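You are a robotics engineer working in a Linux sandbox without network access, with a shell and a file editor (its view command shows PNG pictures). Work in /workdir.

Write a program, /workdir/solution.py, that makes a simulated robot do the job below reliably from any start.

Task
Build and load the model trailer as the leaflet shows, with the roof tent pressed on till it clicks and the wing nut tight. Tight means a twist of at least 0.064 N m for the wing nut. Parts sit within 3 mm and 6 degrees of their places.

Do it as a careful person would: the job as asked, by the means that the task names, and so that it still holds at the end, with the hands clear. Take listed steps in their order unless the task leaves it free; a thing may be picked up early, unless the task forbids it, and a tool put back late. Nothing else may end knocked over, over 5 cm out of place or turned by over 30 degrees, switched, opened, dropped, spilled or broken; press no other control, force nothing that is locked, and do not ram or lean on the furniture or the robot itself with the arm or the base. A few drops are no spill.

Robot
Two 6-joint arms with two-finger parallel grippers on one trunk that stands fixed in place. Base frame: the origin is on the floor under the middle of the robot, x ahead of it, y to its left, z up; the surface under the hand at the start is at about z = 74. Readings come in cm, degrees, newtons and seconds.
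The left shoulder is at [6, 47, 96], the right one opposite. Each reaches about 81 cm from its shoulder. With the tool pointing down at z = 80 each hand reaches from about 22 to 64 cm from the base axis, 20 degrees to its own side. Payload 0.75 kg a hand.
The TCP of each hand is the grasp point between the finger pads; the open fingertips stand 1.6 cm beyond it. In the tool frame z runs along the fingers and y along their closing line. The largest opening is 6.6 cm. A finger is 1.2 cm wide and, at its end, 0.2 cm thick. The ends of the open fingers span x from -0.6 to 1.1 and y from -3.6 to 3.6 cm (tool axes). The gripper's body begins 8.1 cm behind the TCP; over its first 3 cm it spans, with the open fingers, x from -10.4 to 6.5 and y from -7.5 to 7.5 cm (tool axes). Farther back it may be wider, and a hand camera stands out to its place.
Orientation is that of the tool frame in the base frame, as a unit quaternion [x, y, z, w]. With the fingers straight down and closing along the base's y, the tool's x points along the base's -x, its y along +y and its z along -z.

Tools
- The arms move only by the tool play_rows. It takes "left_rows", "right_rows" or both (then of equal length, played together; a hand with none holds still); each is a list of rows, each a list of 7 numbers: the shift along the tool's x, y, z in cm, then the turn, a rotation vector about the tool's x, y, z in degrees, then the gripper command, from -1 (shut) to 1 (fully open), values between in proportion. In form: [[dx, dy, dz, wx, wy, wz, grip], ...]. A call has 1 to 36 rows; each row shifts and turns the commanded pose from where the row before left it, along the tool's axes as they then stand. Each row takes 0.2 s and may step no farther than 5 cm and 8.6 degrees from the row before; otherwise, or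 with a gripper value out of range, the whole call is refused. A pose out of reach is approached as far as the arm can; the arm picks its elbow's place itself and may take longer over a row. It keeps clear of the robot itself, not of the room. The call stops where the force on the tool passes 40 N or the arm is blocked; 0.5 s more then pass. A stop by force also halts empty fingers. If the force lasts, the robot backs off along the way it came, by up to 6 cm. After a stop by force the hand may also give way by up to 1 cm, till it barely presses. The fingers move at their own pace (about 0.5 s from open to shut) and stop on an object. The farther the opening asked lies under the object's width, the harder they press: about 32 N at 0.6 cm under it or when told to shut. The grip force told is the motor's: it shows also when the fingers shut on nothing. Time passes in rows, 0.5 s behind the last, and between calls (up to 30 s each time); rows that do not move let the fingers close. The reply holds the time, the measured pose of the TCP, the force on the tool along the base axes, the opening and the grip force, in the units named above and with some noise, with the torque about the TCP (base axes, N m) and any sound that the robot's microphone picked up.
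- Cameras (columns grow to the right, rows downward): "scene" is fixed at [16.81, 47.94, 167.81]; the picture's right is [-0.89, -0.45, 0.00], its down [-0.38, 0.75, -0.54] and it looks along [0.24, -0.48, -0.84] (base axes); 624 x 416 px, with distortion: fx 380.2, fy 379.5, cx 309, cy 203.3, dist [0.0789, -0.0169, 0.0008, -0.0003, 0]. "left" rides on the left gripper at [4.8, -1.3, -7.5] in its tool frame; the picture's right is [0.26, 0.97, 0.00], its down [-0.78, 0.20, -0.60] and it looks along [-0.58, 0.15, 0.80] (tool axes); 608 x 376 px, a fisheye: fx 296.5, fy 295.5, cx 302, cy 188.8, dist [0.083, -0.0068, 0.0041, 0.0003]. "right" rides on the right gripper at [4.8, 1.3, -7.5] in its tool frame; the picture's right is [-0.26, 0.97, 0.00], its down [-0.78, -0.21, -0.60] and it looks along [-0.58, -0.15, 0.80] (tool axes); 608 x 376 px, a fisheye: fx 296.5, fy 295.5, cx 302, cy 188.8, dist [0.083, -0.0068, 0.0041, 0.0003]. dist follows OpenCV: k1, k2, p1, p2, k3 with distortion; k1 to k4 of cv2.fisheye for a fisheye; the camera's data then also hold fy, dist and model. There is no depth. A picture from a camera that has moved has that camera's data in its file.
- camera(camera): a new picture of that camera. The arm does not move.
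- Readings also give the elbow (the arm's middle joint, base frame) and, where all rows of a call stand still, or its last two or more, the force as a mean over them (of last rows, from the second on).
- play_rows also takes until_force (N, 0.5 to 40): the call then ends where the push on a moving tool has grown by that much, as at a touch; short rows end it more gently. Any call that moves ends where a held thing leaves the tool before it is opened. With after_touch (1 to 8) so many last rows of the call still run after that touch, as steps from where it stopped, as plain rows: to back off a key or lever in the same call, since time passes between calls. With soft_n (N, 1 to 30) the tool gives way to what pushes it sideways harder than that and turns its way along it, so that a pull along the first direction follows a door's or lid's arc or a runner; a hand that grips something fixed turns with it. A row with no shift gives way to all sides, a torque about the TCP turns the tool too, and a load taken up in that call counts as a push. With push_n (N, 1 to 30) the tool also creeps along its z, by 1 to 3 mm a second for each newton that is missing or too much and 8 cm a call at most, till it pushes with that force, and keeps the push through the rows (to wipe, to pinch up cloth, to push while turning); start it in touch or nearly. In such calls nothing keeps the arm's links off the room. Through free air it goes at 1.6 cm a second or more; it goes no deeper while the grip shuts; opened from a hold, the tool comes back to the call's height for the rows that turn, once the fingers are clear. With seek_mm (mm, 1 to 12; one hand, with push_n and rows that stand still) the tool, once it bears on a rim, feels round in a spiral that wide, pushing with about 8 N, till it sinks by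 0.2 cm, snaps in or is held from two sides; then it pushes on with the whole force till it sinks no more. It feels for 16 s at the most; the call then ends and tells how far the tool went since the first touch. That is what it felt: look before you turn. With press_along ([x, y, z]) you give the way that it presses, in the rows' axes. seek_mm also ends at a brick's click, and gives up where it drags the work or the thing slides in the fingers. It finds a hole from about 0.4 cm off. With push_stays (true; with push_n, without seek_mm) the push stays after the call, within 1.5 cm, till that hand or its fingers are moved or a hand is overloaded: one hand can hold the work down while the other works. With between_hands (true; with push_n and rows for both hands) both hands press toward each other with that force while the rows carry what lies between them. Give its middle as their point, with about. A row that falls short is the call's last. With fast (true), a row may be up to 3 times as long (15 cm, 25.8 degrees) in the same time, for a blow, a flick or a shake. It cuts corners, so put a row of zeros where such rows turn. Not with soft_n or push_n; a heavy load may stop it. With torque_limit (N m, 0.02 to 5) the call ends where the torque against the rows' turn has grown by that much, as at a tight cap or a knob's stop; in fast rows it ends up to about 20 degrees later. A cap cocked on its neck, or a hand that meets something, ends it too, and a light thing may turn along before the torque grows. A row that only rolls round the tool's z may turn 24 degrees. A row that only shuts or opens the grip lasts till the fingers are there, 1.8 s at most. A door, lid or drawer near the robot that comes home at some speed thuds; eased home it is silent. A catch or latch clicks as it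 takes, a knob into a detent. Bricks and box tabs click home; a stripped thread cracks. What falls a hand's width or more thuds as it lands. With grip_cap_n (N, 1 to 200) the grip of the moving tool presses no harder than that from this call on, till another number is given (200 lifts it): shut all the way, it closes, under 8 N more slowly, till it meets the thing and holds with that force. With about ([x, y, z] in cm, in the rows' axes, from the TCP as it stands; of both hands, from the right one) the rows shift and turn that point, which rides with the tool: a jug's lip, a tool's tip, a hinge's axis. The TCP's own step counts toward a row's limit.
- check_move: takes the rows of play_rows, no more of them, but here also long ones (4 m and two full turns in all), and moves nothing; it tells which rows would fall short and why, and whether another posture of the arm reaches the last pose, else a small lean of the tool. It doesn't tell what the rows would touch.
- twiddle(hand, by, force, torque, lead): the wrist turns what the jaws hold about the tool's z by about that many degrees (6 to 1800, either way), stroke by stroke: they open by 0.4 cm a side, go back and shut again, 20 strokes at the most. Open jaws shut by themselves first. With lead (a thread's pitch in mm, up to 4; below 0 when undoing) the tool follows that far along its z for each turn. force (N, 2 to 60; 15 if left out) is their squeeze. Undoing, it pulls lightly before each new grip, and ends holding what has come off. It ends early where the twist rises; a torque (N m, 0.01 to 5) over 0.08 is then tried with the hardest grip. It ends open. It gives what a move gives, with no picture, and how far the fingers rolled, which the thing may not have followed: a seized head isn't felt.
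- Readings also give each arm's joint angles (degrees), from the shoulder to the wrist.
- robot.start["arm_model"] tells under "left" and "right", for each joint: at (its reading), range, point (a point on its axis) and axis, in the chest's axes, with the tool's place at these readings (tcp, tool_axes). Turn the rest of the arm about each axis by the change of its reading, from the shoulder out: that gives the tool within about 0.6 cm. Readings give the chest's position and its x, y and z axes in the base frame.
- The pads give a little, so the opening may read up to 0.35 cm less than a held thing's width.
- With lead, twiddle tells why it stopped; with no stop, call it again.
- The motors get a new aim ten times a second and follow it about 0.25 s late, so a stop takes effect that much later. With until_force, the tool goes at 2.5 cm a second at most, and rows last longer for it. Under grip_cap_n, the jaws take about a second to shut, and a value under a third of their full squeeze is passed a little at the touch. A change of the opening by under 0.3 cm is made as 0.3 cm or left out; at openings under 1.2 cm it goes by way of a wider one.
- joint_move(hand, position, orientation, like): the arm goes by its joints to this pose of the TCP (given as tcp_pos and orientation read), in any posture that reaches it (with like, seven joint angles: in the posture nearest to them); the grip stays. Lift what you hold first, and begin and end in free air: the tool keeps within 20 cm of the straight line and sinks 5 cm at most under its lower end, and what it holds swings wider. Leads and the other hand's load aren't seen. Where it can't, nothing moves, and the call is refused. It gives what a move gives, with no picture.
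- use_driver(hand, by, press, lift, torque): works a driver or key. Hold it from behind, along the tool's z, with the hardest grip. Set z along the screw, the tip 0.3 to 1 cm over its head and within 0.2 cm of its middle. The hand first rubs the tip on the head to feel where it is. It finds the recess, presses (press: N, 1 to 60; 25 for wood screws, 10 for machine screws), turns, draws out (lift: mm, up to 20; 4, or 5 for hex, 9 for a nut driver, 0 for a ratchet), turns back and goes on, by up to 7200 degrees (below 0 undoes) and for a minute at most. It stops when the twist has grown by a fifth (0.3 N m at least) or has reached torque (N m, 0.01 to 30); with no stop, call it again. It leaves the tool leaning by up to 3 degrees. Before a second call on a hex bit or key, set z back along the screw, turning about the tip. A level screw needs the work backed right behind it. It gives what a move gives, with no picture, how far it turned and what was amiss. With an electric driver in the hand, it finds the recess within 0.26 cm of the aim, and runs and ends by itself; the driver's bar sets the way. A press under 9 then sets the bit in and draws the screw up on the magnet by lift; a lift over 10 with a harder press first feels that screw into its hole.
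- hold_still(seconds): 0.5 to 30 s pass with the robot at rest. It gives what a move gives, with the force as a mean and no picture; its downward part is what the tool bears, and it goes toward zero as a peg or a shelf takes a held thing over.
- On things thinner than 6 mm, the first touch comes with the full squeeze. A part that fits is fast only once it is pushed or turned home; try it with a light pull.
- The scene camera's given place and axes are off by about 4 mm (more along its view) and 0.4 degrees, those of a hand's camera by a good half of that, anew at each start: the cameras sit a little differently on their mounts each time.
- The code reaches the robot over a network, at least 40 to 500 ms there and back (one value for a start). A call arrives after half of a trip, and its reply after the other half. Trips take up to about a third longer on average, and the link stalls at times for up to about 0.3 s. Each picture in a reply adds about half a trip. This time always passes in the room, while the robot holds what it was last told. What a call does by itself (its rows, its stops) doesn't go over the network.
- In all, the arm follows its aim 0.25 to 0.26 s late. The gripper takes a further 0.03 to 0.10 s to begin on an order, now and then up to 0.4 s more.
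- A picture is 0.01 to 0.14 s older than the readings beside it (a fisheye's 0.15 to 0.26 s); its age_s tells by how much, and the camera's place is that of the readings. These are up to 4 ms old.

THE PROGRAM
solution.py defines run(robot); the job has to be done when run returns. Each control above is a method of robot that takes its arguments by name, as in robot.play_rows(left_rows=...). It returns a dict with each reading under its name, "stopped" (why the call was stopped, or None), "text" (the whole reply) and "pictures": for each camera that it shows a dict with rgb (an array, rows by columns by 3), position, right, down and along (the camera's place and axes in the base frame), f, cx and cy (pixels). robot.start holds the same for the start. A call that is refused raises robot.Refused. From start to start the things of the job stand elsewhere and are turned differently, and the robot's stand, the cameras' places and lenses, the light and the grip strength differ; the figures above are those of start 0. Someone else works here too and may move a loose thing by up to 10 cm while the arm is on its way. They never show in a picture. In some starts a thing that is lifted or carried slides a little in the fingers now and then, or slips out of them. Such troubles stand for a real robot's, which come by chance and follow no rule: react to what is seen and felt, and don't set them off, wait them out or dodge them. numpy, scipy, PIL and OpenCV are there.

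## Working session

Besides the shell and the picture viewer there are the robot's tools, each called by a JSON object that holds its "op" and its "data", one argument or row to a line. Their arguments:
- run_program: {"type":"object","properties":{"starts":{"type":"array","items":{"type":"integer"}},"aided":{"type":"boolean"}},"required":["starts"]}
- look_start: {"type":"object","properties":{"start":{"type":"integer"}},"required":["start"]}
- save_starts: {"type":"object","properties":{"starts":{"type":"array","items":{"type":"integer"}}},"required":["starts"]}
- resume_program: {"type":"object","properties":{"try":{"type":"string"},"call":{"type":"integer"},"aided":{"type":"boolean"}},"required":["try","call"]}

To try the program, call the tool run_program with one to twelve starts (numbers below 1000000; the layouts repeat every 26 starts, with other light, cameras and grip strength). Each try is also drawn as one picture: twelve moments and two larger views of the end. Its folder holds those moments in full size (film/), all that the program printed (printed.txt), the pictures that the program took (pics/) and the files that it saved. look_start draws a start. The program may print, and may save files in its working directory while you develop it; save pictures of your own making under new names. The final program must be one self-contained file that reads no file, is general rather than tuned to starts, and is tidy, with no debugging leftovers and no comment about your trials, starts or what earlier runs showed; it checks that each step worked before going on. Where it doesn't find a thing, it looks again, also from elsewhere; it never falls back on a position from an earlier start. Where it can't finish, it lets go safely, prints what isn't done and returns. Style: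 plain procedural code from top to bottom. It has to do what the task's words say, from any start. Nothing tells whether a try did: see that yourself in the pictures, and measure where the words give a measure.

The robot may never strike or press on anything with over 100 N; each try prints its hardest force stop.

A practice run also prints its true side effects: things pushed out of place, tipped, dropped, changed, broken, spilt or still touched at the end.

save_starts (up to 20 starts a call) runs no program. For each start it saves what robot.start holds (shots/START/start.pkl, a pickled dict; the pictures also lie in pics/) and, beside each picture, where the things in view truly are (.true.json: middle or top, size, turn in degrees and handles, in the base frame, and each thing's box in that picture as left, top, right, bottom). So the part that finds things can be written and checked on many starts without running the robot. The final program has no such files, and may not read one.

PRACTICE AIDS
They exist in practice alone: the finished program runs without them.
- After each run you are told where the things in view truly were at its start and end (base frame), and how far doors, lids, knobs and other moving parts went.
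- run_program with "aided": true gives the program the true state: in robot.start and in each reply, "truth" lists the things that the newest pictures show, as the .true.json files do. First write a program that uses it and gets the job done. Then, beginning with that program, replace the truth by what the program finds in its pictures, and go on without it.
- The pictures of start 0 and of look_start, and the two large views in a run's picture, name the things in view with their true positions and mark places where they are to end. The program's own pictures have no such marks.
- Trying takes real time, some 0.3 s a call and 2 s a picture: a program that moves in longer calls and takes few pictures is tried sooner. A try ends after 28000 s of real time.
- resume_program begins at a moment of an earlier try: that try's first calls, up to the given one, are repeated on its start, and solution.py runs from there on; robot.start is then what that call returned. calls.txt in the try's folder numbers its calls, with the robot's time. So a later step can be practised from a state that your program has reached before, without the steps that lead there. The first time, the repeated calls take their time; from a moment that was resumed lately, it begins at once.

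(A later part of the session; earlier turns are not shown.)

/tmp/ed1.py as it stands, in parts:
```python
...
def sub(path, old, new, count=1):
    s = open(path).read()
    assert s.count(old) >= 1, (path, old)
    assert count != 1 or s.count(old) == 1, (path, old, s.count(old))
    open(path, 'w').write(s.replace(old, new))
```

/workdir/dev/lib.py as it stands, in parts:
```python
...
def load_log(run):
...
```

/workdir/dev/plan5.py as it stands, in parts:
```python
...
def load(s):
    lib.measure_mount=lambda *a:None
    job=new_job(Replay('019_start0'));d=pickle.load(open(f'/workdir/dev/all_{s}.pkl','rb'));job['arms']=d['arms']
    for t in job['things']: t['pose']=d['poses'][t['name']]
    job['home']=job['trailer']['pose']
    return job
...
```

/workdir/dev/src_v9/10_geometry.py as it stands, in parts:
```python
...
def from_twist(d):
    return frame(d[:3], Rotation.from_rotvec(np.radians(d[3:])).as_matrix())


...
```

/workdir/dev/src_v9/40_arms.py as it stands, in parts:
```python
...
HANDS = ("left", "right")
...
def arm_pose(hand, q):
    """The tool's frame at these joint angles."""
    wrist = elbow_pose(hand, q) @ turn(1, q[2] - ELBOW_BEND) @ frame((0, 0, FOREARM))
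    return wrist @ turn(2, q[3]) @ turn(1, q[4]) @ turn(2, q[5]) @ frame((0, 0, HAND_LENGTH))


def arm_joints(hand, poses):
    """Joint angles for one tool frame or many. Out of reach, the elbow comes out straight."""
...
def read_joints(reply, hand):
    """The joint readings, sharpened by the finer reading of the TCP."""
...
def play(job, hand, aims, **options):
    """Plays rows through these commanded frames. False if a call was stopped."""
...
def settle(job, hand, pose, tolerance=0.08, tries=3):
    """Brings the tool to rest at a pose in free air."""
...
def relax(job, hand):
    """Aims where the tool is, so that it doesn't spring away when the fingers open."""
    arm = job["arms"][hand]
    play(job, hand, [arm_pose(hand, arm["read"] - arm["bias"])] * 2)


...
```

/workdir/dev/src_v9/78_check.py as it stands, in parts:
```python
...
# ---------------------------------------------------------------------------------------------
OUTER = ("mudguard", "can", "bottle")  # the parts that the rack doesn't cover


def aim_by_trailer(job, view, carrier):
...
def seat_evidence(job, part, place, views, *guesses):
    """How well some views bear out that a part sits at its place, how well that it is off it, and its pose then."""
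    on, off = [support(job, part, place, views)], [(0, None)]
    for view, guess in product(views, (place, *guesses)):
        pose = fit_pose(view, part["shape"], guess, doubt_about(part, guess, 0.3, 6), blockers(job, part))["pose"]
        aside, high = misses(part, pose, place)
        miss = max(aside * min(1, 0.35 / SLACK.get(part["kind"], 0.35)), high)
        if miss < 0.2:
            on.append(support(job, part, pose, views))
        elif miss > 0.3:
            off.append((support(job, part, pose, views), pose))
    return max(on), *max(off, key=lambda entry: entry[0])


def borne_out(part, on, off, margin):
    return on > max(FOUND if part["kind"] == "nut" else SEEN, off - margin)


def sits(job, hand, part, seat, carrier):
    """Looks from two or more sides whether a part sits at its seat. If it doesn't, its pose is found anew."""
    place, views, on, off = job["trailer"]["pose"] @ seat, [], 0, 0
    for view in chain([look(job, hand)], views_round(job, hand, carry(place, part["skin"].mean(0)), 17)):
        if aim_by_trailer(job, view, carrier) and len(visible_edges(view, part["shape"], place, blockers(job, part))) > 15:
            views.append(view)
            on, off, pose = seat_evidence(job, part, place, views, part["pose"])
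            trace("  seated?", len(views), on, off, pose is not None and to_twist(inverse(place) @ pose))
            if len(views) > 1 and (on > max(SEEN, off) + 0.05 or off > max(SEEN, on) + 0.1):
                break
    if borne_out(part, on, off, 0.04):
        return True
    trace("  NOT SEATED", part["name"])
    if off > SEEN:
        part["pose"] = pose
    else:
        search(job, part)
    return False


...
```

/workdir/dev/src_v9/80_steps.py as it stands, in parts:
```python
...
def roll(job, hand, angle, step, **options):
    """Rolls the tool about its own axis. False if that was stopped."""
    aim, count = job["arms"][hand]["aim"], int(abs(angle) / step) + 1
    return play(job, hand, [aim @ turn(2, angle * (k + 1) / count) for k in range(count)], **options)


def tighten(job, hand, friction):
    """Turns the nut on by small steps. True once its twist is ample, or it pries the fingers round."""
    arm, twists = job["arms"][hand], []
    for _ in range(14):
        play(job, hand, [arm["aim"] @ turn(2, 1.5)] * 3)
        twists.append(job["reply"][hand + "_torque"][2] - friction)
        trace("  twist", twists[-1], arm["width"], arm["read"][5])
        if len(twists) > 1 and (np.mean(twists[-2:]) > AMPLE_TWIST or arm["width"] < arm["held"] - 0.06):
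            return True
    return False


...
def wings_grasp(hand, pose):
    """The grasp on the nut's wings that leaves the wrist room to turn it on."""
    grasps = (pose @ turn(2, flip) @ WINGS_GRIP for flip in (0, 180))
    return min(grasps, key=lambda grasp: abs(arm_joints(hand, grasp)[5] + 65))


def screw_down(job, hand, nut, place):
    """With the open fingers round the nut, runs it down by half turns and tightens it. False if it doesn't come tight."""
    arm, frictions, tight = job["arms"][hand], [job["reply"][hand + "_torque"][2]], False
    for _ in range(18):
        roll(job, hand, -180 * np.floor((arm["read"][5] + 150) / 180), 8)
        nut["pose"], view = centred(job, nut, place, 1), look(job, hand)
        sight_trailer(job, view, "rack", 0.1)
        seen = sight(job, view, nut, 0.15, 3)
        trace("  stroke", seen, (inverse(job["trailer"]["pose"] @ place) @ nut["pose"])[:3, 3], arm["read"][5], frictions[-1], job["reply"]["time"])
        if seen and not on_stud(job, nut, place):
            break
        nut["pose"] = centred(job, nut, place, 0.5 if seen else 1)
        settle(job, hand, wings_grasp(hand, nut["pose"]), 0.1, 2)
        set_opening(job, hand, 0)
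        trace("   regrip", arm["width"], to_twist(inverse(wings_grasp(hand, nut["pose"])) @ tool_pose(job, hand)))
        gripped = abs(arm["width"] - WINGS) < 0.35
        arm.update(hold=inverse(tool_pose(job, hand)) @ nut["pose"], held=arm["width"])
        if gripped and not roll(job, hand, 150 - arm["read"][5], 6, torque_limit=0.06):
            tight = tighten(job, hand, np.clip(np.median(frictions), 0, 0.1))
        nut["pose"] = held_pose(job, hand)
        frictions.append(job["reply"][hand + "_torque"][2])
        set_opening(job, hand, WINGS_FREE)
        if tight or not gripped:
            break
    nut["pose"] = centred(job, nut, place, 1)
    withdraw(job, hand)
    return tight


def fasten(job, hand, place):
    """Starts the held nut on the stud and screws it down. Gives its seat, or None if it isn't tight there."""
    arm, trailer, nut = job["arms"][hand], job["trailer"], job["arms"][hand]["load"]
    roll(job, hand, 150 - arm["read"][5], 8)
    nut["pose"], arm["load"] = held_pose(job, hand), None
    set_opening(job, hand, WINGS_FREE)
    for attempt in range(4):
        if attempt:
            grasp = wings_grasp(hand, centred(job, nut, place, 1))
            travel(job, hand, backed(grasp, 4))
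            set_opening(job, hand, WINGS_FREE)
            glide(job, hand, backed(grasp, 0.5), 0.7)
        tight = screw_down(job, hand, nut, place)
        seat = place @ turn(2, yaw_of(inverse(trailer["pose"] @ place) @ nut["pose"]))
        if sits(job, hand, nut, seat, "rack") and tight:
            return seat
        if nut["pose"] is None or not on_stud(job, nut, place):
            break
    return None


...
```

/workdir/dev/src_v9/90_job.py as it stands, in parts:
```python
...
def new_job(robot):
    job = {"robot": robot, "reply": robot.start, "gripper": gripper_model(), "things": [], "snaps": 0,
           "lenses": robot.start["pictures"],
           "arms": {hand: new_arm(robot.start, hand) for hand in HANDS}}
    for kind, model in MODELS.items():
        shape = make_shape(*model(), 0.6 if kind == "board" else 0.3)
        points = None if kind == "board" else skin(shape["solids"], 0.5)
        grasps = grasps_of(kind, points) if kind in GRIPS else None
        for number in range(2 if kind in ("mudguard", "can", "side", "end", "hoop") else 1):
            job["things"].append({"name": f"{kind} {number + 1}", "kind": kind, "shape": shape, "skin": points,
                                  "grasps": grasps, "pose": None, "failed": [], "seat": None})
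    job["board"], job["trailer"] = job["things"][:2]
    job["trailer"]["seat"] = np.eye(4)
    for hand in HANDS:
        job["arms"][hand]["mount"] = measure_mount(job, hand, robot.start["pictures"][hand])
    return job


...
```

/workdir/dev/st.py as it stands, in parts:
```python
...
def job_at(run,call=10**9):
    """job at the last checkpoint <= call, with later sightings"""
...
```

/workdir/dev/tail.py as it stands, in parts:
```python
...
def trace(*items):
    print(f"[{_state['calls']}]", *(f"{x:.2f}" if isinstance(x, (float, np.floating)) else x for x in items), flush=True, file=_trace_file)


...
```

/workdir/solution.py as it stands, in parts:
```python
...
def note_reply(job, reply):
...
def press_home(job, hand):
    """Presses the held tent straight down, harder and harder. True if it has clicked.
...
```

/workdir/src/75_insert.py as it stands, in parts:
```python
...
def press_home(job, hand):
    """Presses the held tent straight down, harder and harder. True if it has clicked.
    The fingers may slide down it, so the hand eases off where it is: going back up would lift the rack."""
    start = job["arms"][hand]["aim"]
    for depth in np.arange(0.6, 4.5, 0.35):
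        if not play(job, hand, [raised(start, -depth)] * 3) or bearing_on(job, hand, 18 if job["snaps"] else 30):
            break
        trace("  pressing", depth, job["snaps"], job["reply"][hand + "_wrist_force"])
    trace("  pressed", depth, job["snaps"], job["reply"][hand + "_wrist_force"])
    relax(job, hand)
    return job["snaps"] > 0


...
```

View /workdir/v/a.png

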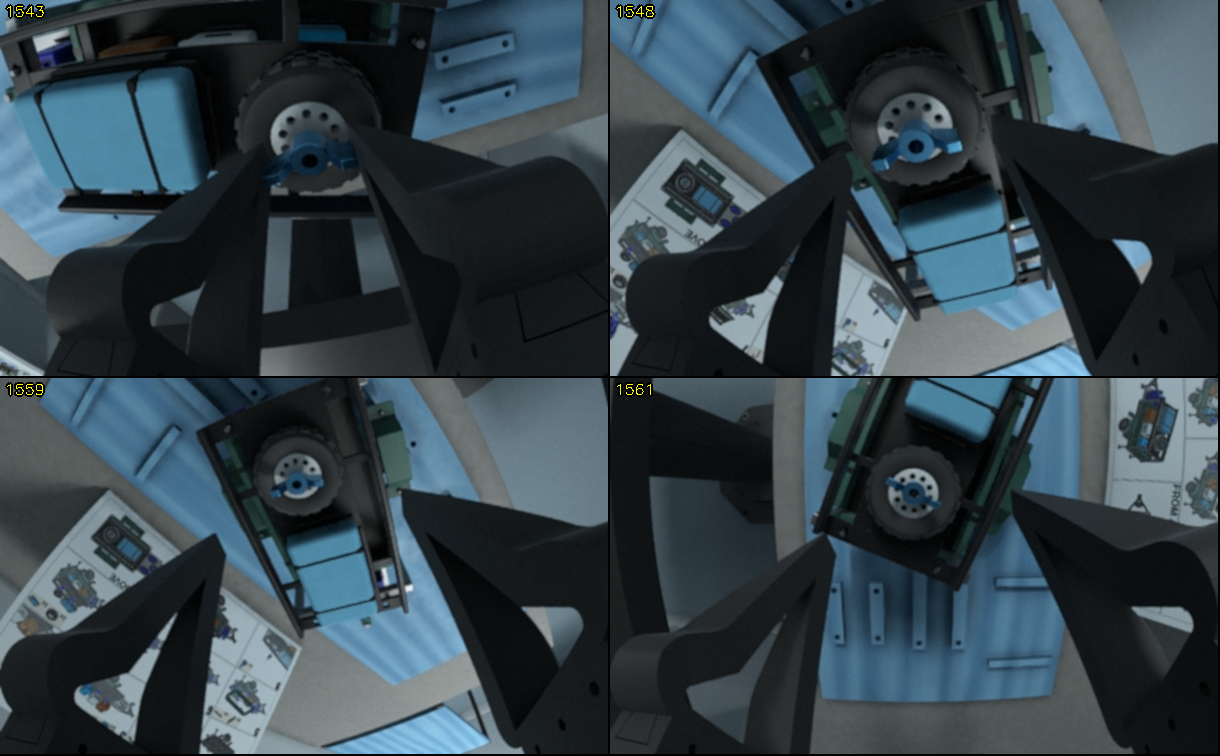

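```bash
cd /workdir; for f in runs/02[4-9]_*/trace.txt runs/03*/trace.txt; do awk -v f=$(basename $(dirname $f)) '/seated\?/{s=$0} /NOT SEATED/{print f, $4, $5, "|", s}' $f; done | cut -c1-130 | grep -v " nut " | head -90
```

```text
031_start172 chest 1 | [427]   seated? 2 0.76 0.90 [ 0.08  0.16  0.22  2.72 -1.51 -0.38]
031_start173 hoop 1 | [720]   seated? 2 0.63 0.76 [ 0.18  0.05  0.27  2.27  0.31 -0.2 ]
031_start173 hoop 1 | [778]   seated? 2 0.64 0.76 [ 0.24  0.01  0.21  2.08 -0.91 -0.23]
031_start174 bottle 1 | [566]   seated? 4 0.79 0.85 [-0.05  0.01  0.29 -0.45 -0.99 -0.  ]
031_start175 tank 1 | [759]   seated? 4 0.40 0.58 [ 0.   -0.17  0.66 -1.36  1.66  0.13]
031_start175 side 2 | [766]   seated? 4 0.34 0.41 [ 0.19  0.41 -0.08 -2.14  3.35 14.28]
031_start178 hoop 2 | [791]   seated? 2 0.58 0.75 [-0.03 -0.46 -0.01 -2.68  0.7  -0.03]
031_start181 cooler 1 | [865]   seated? 4 0.87 0.93 [-0.22  0.02  0.15  1.16  2.84 -0.1 ]
032_start189 chest 1 | [349]   seated? 4 0.82 0.88 [-0.01  0.    0.22 -1.47  1.16  0.2 ]
032_start189 chest 1 | [379]   seated? 4 0.83 0.88 [-0.08 -0.09  0.23 -2.03  1.38  0.16]
032_start189 cooler 1 | [860]   seated? 3 0.80 0.93 [-0.12  0.07  0.24  0.6   2.98 -0.01]
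033_start275 cooler 1 | [339]   seated? 3 0.78 0.90 [ 0.13  0.09  0.23  0.97 -2.31  0.42]
033_start275 cooler 1 | [377]   seated? 4 0.84 0.89 [ 0.15 -0.07  0.21 -1.31 -2.15 -0.2 ]
033_start275 cooler 1 | [407]   seated? 4 0.85 0.93 [ 0.02  0.03  0.25  0.07 -1.14  0.94]
033_start275 cooler 1 | [467]   seated? 4 0.84 0.94 [ 0.06  0.15  0.23  1.37 -0.6   0.28]
033_start275 cooler 1 | [510]   seated? 4 0.83 0.91 [ 0.15  0.13  0.19  1.9  -2.13 -0.09]
033_start275 cooler 1 | [549]   seated? 4 0.84 0.93 [ 0.01  0.12  0.22  1.33 -0.88  0.89]
033_start275 cooler 1 | [576]   seated? 2 0.86 0.97 [ 0.08  0.08  0.19  2.12 -1.7   0.37]
033_start275 cooler 1 | [622]   seated? 4 0.79 0.89 [ 0.05  0.09  0.18  2.28 -1.2  -0.3 ]
033_start275 cooler 1 | [654]   seated? 4 0.83 0.92 [ 0.04  0.1   0.24  1.07 -0.53  0.06]
033_start292 cooler 1 | [404]   seated? 4 0.81 0.86 [-0.21 -0.    0.18 -0.07  2.84 -0.05]
033_start292 cooler 1 | [449]   seated? 4 0.81 0.88 [ 0.02  0.17  0.2   1.16 -1.79 -0.03]
033_start292 cooler 1 | [485]   seated? 4 0.79 0.89 [-0.13  0.04  0.25  1.12  0.97  0.69]
033_start292 hoop 2 | [1209]   seated? 2 0.58 0.69 [ 0.23  0.55  0.2   2.89 -1.56  0.17]
033_start301 chest 1 | [377]   seated? 4 0.90 0.94 [-0.1  -0.1   0.17 -2.68  1.31  0.01]
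```

```bash
cd /workdir; for f in runs/033*/trace.txt; do echo $(basename $(dirname $f)) $(grep -oE "NO PLAN|DRAG|HANDED|ELSEWHERE|UNSEEN CLOSE|GRASP FAILED|NO GRASP|LOST|SEARCH|MISSED [a-z]+|INSERT FAILED|REFOUND|NOT SEATED [a-z]+|SUSPECT" $f | sort | uniq -c | tr -s ' \n' ' '); done; grep -h "real" runs/033_start298/trace.txt | cut -c1-60 | head -20; grep -h "real" runs/032_start182/trace.txt | cut -c1-60| head -20; uptime
```

```text
033_start265 1 INSERT FAILED 12 MISSED bottle 1 MISSED can 8 MISSED end 5 MISSED hoop 4 MISSED mudguard 2 MISSED side
033_start266 2 MISSED bottle 1 MISSED end 1 MISSED hoop 3 MISSED mudguard 2 MISSED nut 1 MISSED rack 2 MISSED side 1 MISSED tank
033_start275 3 MISSED cooler 3 MISSED mudguard 9 NOT SEATED cooler
033_start276 1 GRASP FAILED 2 MISSED bottle 1 MISSED chest 5 MISSED hoop 7 MISSED side 1 MISSED tank 1 NO GRASP 1 SEARCH
033_start278 5 MISSED bottle 2 MISSED cooler 4 MISSED end 5 MISSED hoop 1 MISSED mudguard 3 MISSED rack 1 MISSED side 1 MISSED wheel
033_start280 2 MISSED bottle 6 MISSED cooler 2 MISSED end 1 MISSED hoop 3 MISSED mudguard 2 MISSED rack 1 MISSED side 2 MISSED wheel 1 SEARCH
033_start281 3 MISSED end 3 MISSED hoop 1 MISSED mudguard 2 MISSED rack 2 MISSED side
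033_start283 1 GRASP FAILED 5 MISSED bottle 3 MISSED hoop 2 MISSED mudguard 2 MISSED rack 1 MISSED wheel 1 NO GRASP
033_start291 1 GRASP FAILED 1 MISSED bottle 5 MISSED end 2 MISSED hoop 1 MISSED mudguard 3 MISSED rack 6 MISSED side 1 MISSED wheel 1 NO GRASP
033_start292 4 MISSED cooler 6 MISSED end 2 MISSED hoop 3 MISSED mudguard 4 MISSED side 2 MISSED tank 3 NOT SEATED cooler 1 NOT SEATED hoop 2 NOT SEATED nut 47 SEARCH 1 UNSEEN CLOSE
033_start298 1 MISSED bottle 3 MISSED end 3 MISSED hoop 1 MISSED mudguard 1 MISSED tank 1 SEARCH
033_start301 1 MISSED bottle 1 MISSED chest 1 MISSED end 1 MISSED hoop 7 MISSED side 1 NOT SEATED chest
[36] CHECKPOINT 0 time 82.60 real 193.45
[130] CHECKPOINT 1 time 263.00 real 499.37
[182] CHECKPOINT 2 time 359.50 real 710.09
[228] CHECKPOINT 3 time 435.70 real 890.71
[286] CHECKPOINT 4 time 534.80 real 1105.65
[334] CHECKPOINT 5 time 620.30 real 1289.89
[372] CHECKPOINT 6 time 676.70 real 1416.60
[426] CHECKPOINT 7 time 765.90 real 1631.90
[471] CHECKPOINT 8 time 847.20 real 1852.36
[515] CHECKPOINT 9 time 923.90 real 2047.74
[547] CHECKPOINT 10 time 977.20 real 2199.85
[607] CHECKPOINT 11 time 1091.90 real 2490.88
[725] CHECKPOINT 12 time 1296.50 real 3015.35
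[842] CHECKPOINT 13 time 1476.20 real 3517.96
[923] CHECKPOINT 14 time 1624.50 real 3860.81
[962] CHECKPOINT 15 time 1702.50 real 4067.15
[1027] CHECKPOINT 16 time 1848.70 real 4423.71
[1054] CHECKPOINT 17 time 1890.20 real 4543.01
[1203] CHECKPOINT 18 time 2240.90 real 5367.24
[36] CHECKPOINT 0 time 81.10 real 198.26
[136] CHECKPOINT 1 time 264.30 real 459.91
[191] CHECKPOINT 2 time 365.50 real 592.19
[223] CHECKPOINT 3 time 417.40 real 644.19
[278] CHECKPOINT 4 time 500.20 real 725.57
[329] CHECKPOINT 5 time 588.20 real 809.52
[366] CHECKPOINT 6 time 643.60 real 859.56
[394] CHECKPOINT 7 time 689.40 real 908.28
[433] CHECKPOINT 8 time 759.90 real 984.84
[517] CHECKPOINT 9 time 882.60 real 1148.01
[553] CHECKPOINT 10 time 944.80 real 1223.07
[602] CHECKPOINT 11 time 1039.30 real 1351.05
[668] CHECKPOINT 12 time 1154.70 real 1489.25
[744] CHECKPOINT 13 time 1261.20 real 1630.48
[859] CHECKPOINT 14 time 1444.70 real 1877.58
[906] CHECKPOINT 15 time 1527.50 real 1985.34
[963] CHECKPOINT 16 time 1626.60 real 2097.81
[993] CHECKPOINT 17 time 1669.90 real 2160.37
[1134] CHECKPOINT 18 time 2020.30 real 2825.21
 00:19:13 up 20:26,  0 users,  load average: 0.03, 0.18, 0.38
```

```bash
cd /workdir; cat > /tmp/e.py <<'EOF'
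exec(open('/tmp/ed1.py').read())
sub('src/80_steps.py', '''def tighten(job, hand, friction):''', '''def bear_down(job, hand):
    """Aims the shoulder a little lower than it stands. Else the hand may creep up as it rolls, and lift the rack by the nut."""
    arm = job["arms"][hand]
    joints = arm_joints(hand, arm["aim"])
    joints[1], arm["sense"][1] = max(joints[1], arm["read"][1] + 0.45), 1
    play(job, hand, [arm_pose(hand, joints)])


def tighten(job, hand, friction):''')
sub('src/80_steps.py', '''        settle(job, hand, wings_grasp(hand, nut["pose"]), 0.1, 2)
''', '''        settle(job, hand, wings_grasp(hand, nut["pose"]), 0.1, 2)
        bear_down(job, hand)
''')
sub('src/80_steps.py', '''    roll(job, hand, 150 - arm["read"][5], 8)
    nut["pose"], arm["load"]''', '''    bear_down(job, hand)
    roll(job, hand, 150 - arm["read"][5], 8)
    nut["pose"], arm["load"]''')
sub('src/75_insert.py', '''    relax(job, hand)
    return job["snaps"] > 0''', '''    play(job, hand, [arm_pose(hand, job["arms"][hand]["read"])] * 2)
    return job["snaps"] > 0''')
sub('src/78_check.py', '''        elif miss > 0.3:
''', '''        elif miss > (0.42 if part["kind"] in POCKETED else 0.3):
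''')
sub('src/78_check.py', '''# the parts that the rack doesn't cover
''', '''# the parts that the rack doesn't cover
POCKETED = ("tank", "cooler", "chest", "can", "bottle")  # out of its pocket, such a part stands on a rim 0.5 high
''')
sub('src/78_check.py', '''    if borne_out(part, on, off, 0.04):
        return True
    trace("  NOT SEATED", part["name"])
''', '''    if borne_out(part, on, off, 0.04 + 0.05 * min(2, part["refits"])):
        return True
    trace("  NOT SEATED", part["name"])
    part["refits"] += 1
''')
sub('src/78_check.py', '''    """Looks from two or more sides whether a part sits at its seat. If it doesn't, its pose is found anew."""''',
'''    """Looks from two or more sides whether a part sits at its seat. If it doesn't, its pose is found anew.
    A slight miss that stays however often the part is fitted counts for less, as the light can feign one."""''')
sub('src/90_job.py', '''"failed": [], "seat": None})''', '''"failed": [], "refits": 0, "seat": None})''')
EOF
python3 /tmp/e.py; python3 build.py; cd dev; cat > z3.py <<'EOF'
from st import *
import glob, pickle, os
R=[];T=[]
for run in sorted(glob.glob('/workdir/runs/03[23]_*')):
    name=os.path.basename(run)
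    d,L=load_log(name)
    cks=sorted(int(p.split('_')[-1][:-4]) for p in glob.glob(run+'/ck_*.pkl'))
    cks=[(c,pickle.load(open(f'{run}/ck_{c}.pkl','rb'))) for c in cks]
    cks=[(c,k) for c,k in cks if k['label']==16]
    if not cks: continue
    c0,k=cks[0]
    aim={h:k['arms'][h]['aim'] for h in HANDS}
    prev=None
    for c in range(c0+1,len(L)):
        n,a,r=L[c][:3]
        if n!='play_rows': continue
        h='right' if 'right_rows' in a else 'left'
        rows=np.array(a[h+'_rows'])
        a0=aim[h]
        for row in rows: aim[h]=aim[h]@from_twist(row[:6])
        if r['stopped']:
            for hh in HANDS: aim[hh]=arm_pose(hh,read_joints(r,hh))
        if prev is not None:
            w=r[h+'_gripper_width']
            if abs(rows[:,5].sum())>100 and np.abs(rows[:,:5]).max()<1e-3 and not r['stopped']:
                q0=read_joints(prev,h); dq=arm_joints(h,a0)-q0
                R.append((w<3.5,dq[1],dq[2],dq[4],r[h+'_tcp_pos'][2]-prev[h+'_tcp_pos'][2],np.hypot(*(np.array(r[h+'_tcp_pos'][:2])-prev[h+'_tcp_pos'][:2])),r[h+'_wrist_force'][2],r[h+'_torque'][2]))
        prev=r
R=np.array(R,float)
for g in (1,0):
  for lo,hi in ((-3,-1),(-1,-.6),(-.6,-.2),(-.2,.1),(.1,.3),(.3,.5),(.5,.8),(.8,3)):
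    m=R[(R[:,0]==g)&(R[:,1]>=lo)&(R[:,1]<hi)]
    if len(m): print('grip' if g else 'open',lo,hi,len(m),'j3',np.percentile(m[:,2],[0,50,100]).round(2),'rise',np.percentile(m[:,4],[0,50,90,100]).round(2),'side',np.percentile(m[:,5],[50,100]).round(2),'F',np.percentile(m[:,6],[50,100]).round(1),'T',np.percentile(m[:,7],[10,50,90]).round(2))
EOF
python3 z3.py
```

```text
2861 lines
grip -3 -1 48 j3 [-0.61  0.51  2.43] rise [-0.06  0.1   0.35  0.66] side [0.08 0.3 ] F [-0.2  1.9] T [-0.01  0.02  0.05]
grip -1 -0.6 30 j3 [-1.21 -0.24  1.46] rise [-0.21  0.15  0.49  0.63] side [0.1  0.35] F [-0.6  4.2] T [-0.    0.02  0.04]
grip -0.6 -0.2 28 j3 [-1.07  0.08  1.65] rise [-0.15  0.05  0.17  0.3 ] side [0.07 0.16] F [0.4 7. ] T [-0.    0.03  0.05]
grip -0.2 0.1 28 j3 [-0.71  0.44  1.26] rise [-0.08 -0.01  0.04  0.08] side [0.08 0.2 ] F [0.8 7.8] T [0.   0.02 0.04]
grip 0.1 0.3 30 j3 [-1.14 -0.07  1.24] rise [-0.11 -0.03  0.04  0.43] side [0.09 0.21] F [0.6 5. ] T [-0.    0.03  0.05]
grip 0.3 0.5 24 j3 [-0.86 -0.05  0.92] rise [-0.11 -0.04 -0.01  0.  ] side [0.09 0.16] F [2.7 7. ] T [-0.01  0.01  0.05]
grip 0.5 0.8 27 j3 [-1.31 -0.5   0.36] rise [-0.18 -0.04  0.01  0.09] side [0.09 0.28] F [1.6 8.7] T [0.   0.02 0.05]
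grip 0.8 3 18 j3 [-1.52 -0.71  0.08] rise [-0.14 -0.03  0.    0.03] side [0.1  0.24] F [ 1.6 10.8] T [0.01 0.02 0.04]
open -3 -1 18 j3 [-0.21  0.49  1.35] rise [-0.09  0.15  0.36  0.47] side [0.06 0.16] F [-1.2  1.6] T [-0.02 -0.01  0.01]
open -1 -0.6 42 j3 [-0.81 -0.07  1.42] rise [-0.17  0.11  0.25  0.33] side [0.07 0.17] F [-1.   1.8] T [-0.03 -0.01  0.02]
open -0.6 -0.2 35 j3 [-1.15 -0.13  1.23] rise [-0.36  0.05  0.29  0.51] side [0.06 0.19] F [-0.5  3.6] T [-0.05 -0.02  0.01]
open -0.2 0.1 53 j3 [-1.35  0.44  1.19] rise [-0.44 -0.01  0.11  0.32] side [0.07 0.31] F [0.5 4.9] T [-0.03  0.    0.03]
open 0.1 0.3 30 j3 [-1.33 -0.08  0.66] rise [-0.24 -0.02  0.09  0.21] side [0.08 0.22] F [-0.5  1.6] T [-0.01  0.    0.02]
open 0.3 0.5 25 j3 [-0.8  -0.19  0.38] rise [-0.34 -0.12  0.01  0.06] side [0.09 0.34] F [0.5 3.8] T [-0.05 -0.01  0.02]
open 0.5 0.8 17 j3 [-1.09 -0.84  0.11] rise [-0.29 -0.03  0.07  0.12] side [0.07 0.17] F [0.3 2.4] T [-0.03 -0.01  0.02]
open 0.8 3 13 j3 [-1.26 -0.59  0.15] rise [-0.45 -0.1  -0.01  0.03] side [0.11 0.3 ] F [0.1 4.3] T [-0.06 -0.01  0.01]
```

```bash
cd /workdir; cat > /tmp/e.py <<'EOF'
exec(open('/tmp/ed1.py').read())
sub('src/80_steps.py', '''"""Aims the shoulder a little lower than it stands. Else the hand may creep up as it rolls, and lift the rack by the nut."""''',
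 '''"""Aims the shoulder a little lower than it stands, so that a rolling hand can't creep up and lift the rack."""''')
sub('src/80_steps.py', 'arm["read"][1] + 0.45), 1', 'arm["read"][1] + 0.55), 1')
EOF
python3 /tmp/e.py; python3 build.py; cd dev; cat > z4.py <<'EOF'
from st import *
import lib
for run,call in (('033_start280',1405),('033_start292',1542)):
    d,L=load_log(run); job=job_at(run,call)
    class R:
        def play_rows(self,**k):
            print({a:np.round(b,2) for a,b in k.items()}); return L[call][2]
    job['robot']=R(); note_reply(job,L[call][2])
    arm=job['arms']['right']; arm['aim']=arm_pose('right',arm['read']+(0,-1.2,0.2,0,0,0))
    bear_down(job,'right'); print(arm_joints('right',arm['aim'])-arm['read'],arm['sense'])
    job['snaps']=1
    print(press_home.__code__.co_names)
    print([t['refits'] for t in job['things']][:3])
EOF
python3 z4.py; cd ..; python3 build.py final; python3 dev/lint.py; grep -nE "trace\(|checkpoint|shown\(|open\(|pickle|truth" solution.py; diff <(cat dev/src_v9/*.py) <(cat src/*.py); head -30 solution.py; python3 -c "import solution; print(solution.run)"; rm -rf __pycache__
```

```text
2861 lines
{'right_rows': array([[ 0.17, -0.  ,  1.67, -0.87,  1.52,  0.09,  1.  ]])}
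[ 0.    0.55  0.2   0.   -0.    0.  ] [-1.  1. -1.  1.  1.  1.]
('np', 'arange', 'play', 'raised', 'bearing_on', 'trace', 'arm_pose')
[0, 0, 0]
{'right_rows': array([[ 0.05,  0.18,  1.69, -1.1 , -1.35,  0.18,  1.  ]])}
[-0.    0.55  0.2   0.    0.    0.  ] [-1.  1. -1.  1.  1. -1.]
('np', 'arange', 'play', 'raised', 'bearing_on', 'trace', 'arm_pose')
[0, 0, 0]
2676 lines
unused top ['run']
dups []
unused in reach_costs {'row'}
long Counter({120: 25, 125: 3})
[]
2062:    return max(np.sqrt(np.trace(seen_from(frame(foot), np.eye(4), doubt)[:2, :2])) for foot in feet_of(part)[::3])
2049a2050
> THREAD_TAKES = 0.65  # the height over its seat under which the nut hangs on the stud's thread and mustn't be lifted
2203c2204
<     relax(job, hand)
---
>     play(job, hand, [arm_pose(hand, job["arms"][hand]["read"])] * 2)
2235c2236,2237
<     entered = aside < SLACK.get(part["kind"], 0.35) and high < ENTERED.get(part["kind"], 0.33)
---
>     threaded = part["kind"] == "nut" and aside < 0.45 and high < THREAD_TAKES
>     entered = threaded or (aside < SLACK.get(part["kind"], 0.35) and high < ENTERED.get(part["kind"], 0.33))
2302a2305
> POCKETED = ("tank", "cooler", "chest", "can", "bottle")  # out of its pocket, such a part stands on a rim 0.5 high
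2330c2333
<         elif miss > 0.3:
---
>         elif miss > (0.42 if part["kind"] in POCKETED else 0.3):
2340c2343,2344
<     """Looks from two or more sides whether a part sits at its seat. If it doesn't, its pose is found anew."""
---
>     """Looks from two or more sides whether a part sits at its seat. If it doesn't, its pose is found anew.
>     A slight miss that stays however often the part is fitted counts for less, as the light can feign one."""
2349c2353
<     if borne_out(part, on, off, 0.04):
---
>     if borne_out(part, on, off, 0.04 + 0.05 * min(2, part["refits"])):
2351a2356
>     part["refits"] += 1
2476a2482,2489
> def bear_down(job, hand):
>     """Aims the shoulder a little lower than it stands, so that a rolling hand can't creep up and lift the rack."""
>     arm = job["arms"][hand]
>     joints = arm_joints(hand, arm["aim"])
>     joints[1], arm["sense"][1] = max(joints[1], arm["read"][1] + 0.55), 1
>     play(job, hand, [arm_pose(hand, joints)])
> 
> 
2518a2532
>         bear_down(job, hand)
2537a2552
>     bear_down(job, hand)
2646c2661
<                                   "grasps": grasps, "pose": None, "failed": [], "seat": None})
---
>                                   "grasps": grasps, "pose": None, "failed": [], "refits": 0, "seat": None})
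from itertools import chain, product

import cv2
import numpy as np
from scipy.optimize import least_squares
from scipy.spatial import ConvexHull, KDTree
from scipy.spatial.transform import Rotation

# ---------------------------------------------------------------------------------------------
# Frames and cameras. Lengths are in cm, angles in degrees, frames are 4 x 4 matrices.
# ---------------------------------------------------------------------------------------------


def frame(position=(0, 0, 0), rotation=None):
    m = np.eye(4)
    m[:3, 3] = position
    if rotation is not None:
        m[:3, :3] = rotation
    return m


def turn(axis, angle):
    """The frame turned about the x (0), y (1) or z (2) axis."""
    c, s = np.cos(np.radians(angle)), np.sin(np.radians(angle))
    i, j = (axis + 1) % 3, (axis + 2) % 3
    m = np.eye(4)
    m[i, i], m[i, j], m[j, i], m[j, j] = c, -s, s, c
    return m


<function run at 0x7fd733749da0>
```

```bash
cd /workdir; python3 - <<'EOF'
p='src/10_geometry.py'
s=open(p).read()
open(p,'w').write('''"""Builds and loads the model trailer as its leaflet shows.

The hand cameras survey the table, which also calibrates the arms. Each part is found by fitting a model of its
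edges to the pictures, taken by whichever hand reaches it, and lowered into its seat under the cameras' eyes.
Each step is checked before the next one. The job itself begins at run, at the end of this file.
"""
'''+s)
EOF
python3 build.py final; python3 dev/lint.py; cp -r src dev/src_v10; cp solution.py dev/final_v10.py
```

```text
2682 lines
unused top ['run']
dups []
unused in reach_costs {'row'}
long Counter({120: 25, 125: 3})
[]
```

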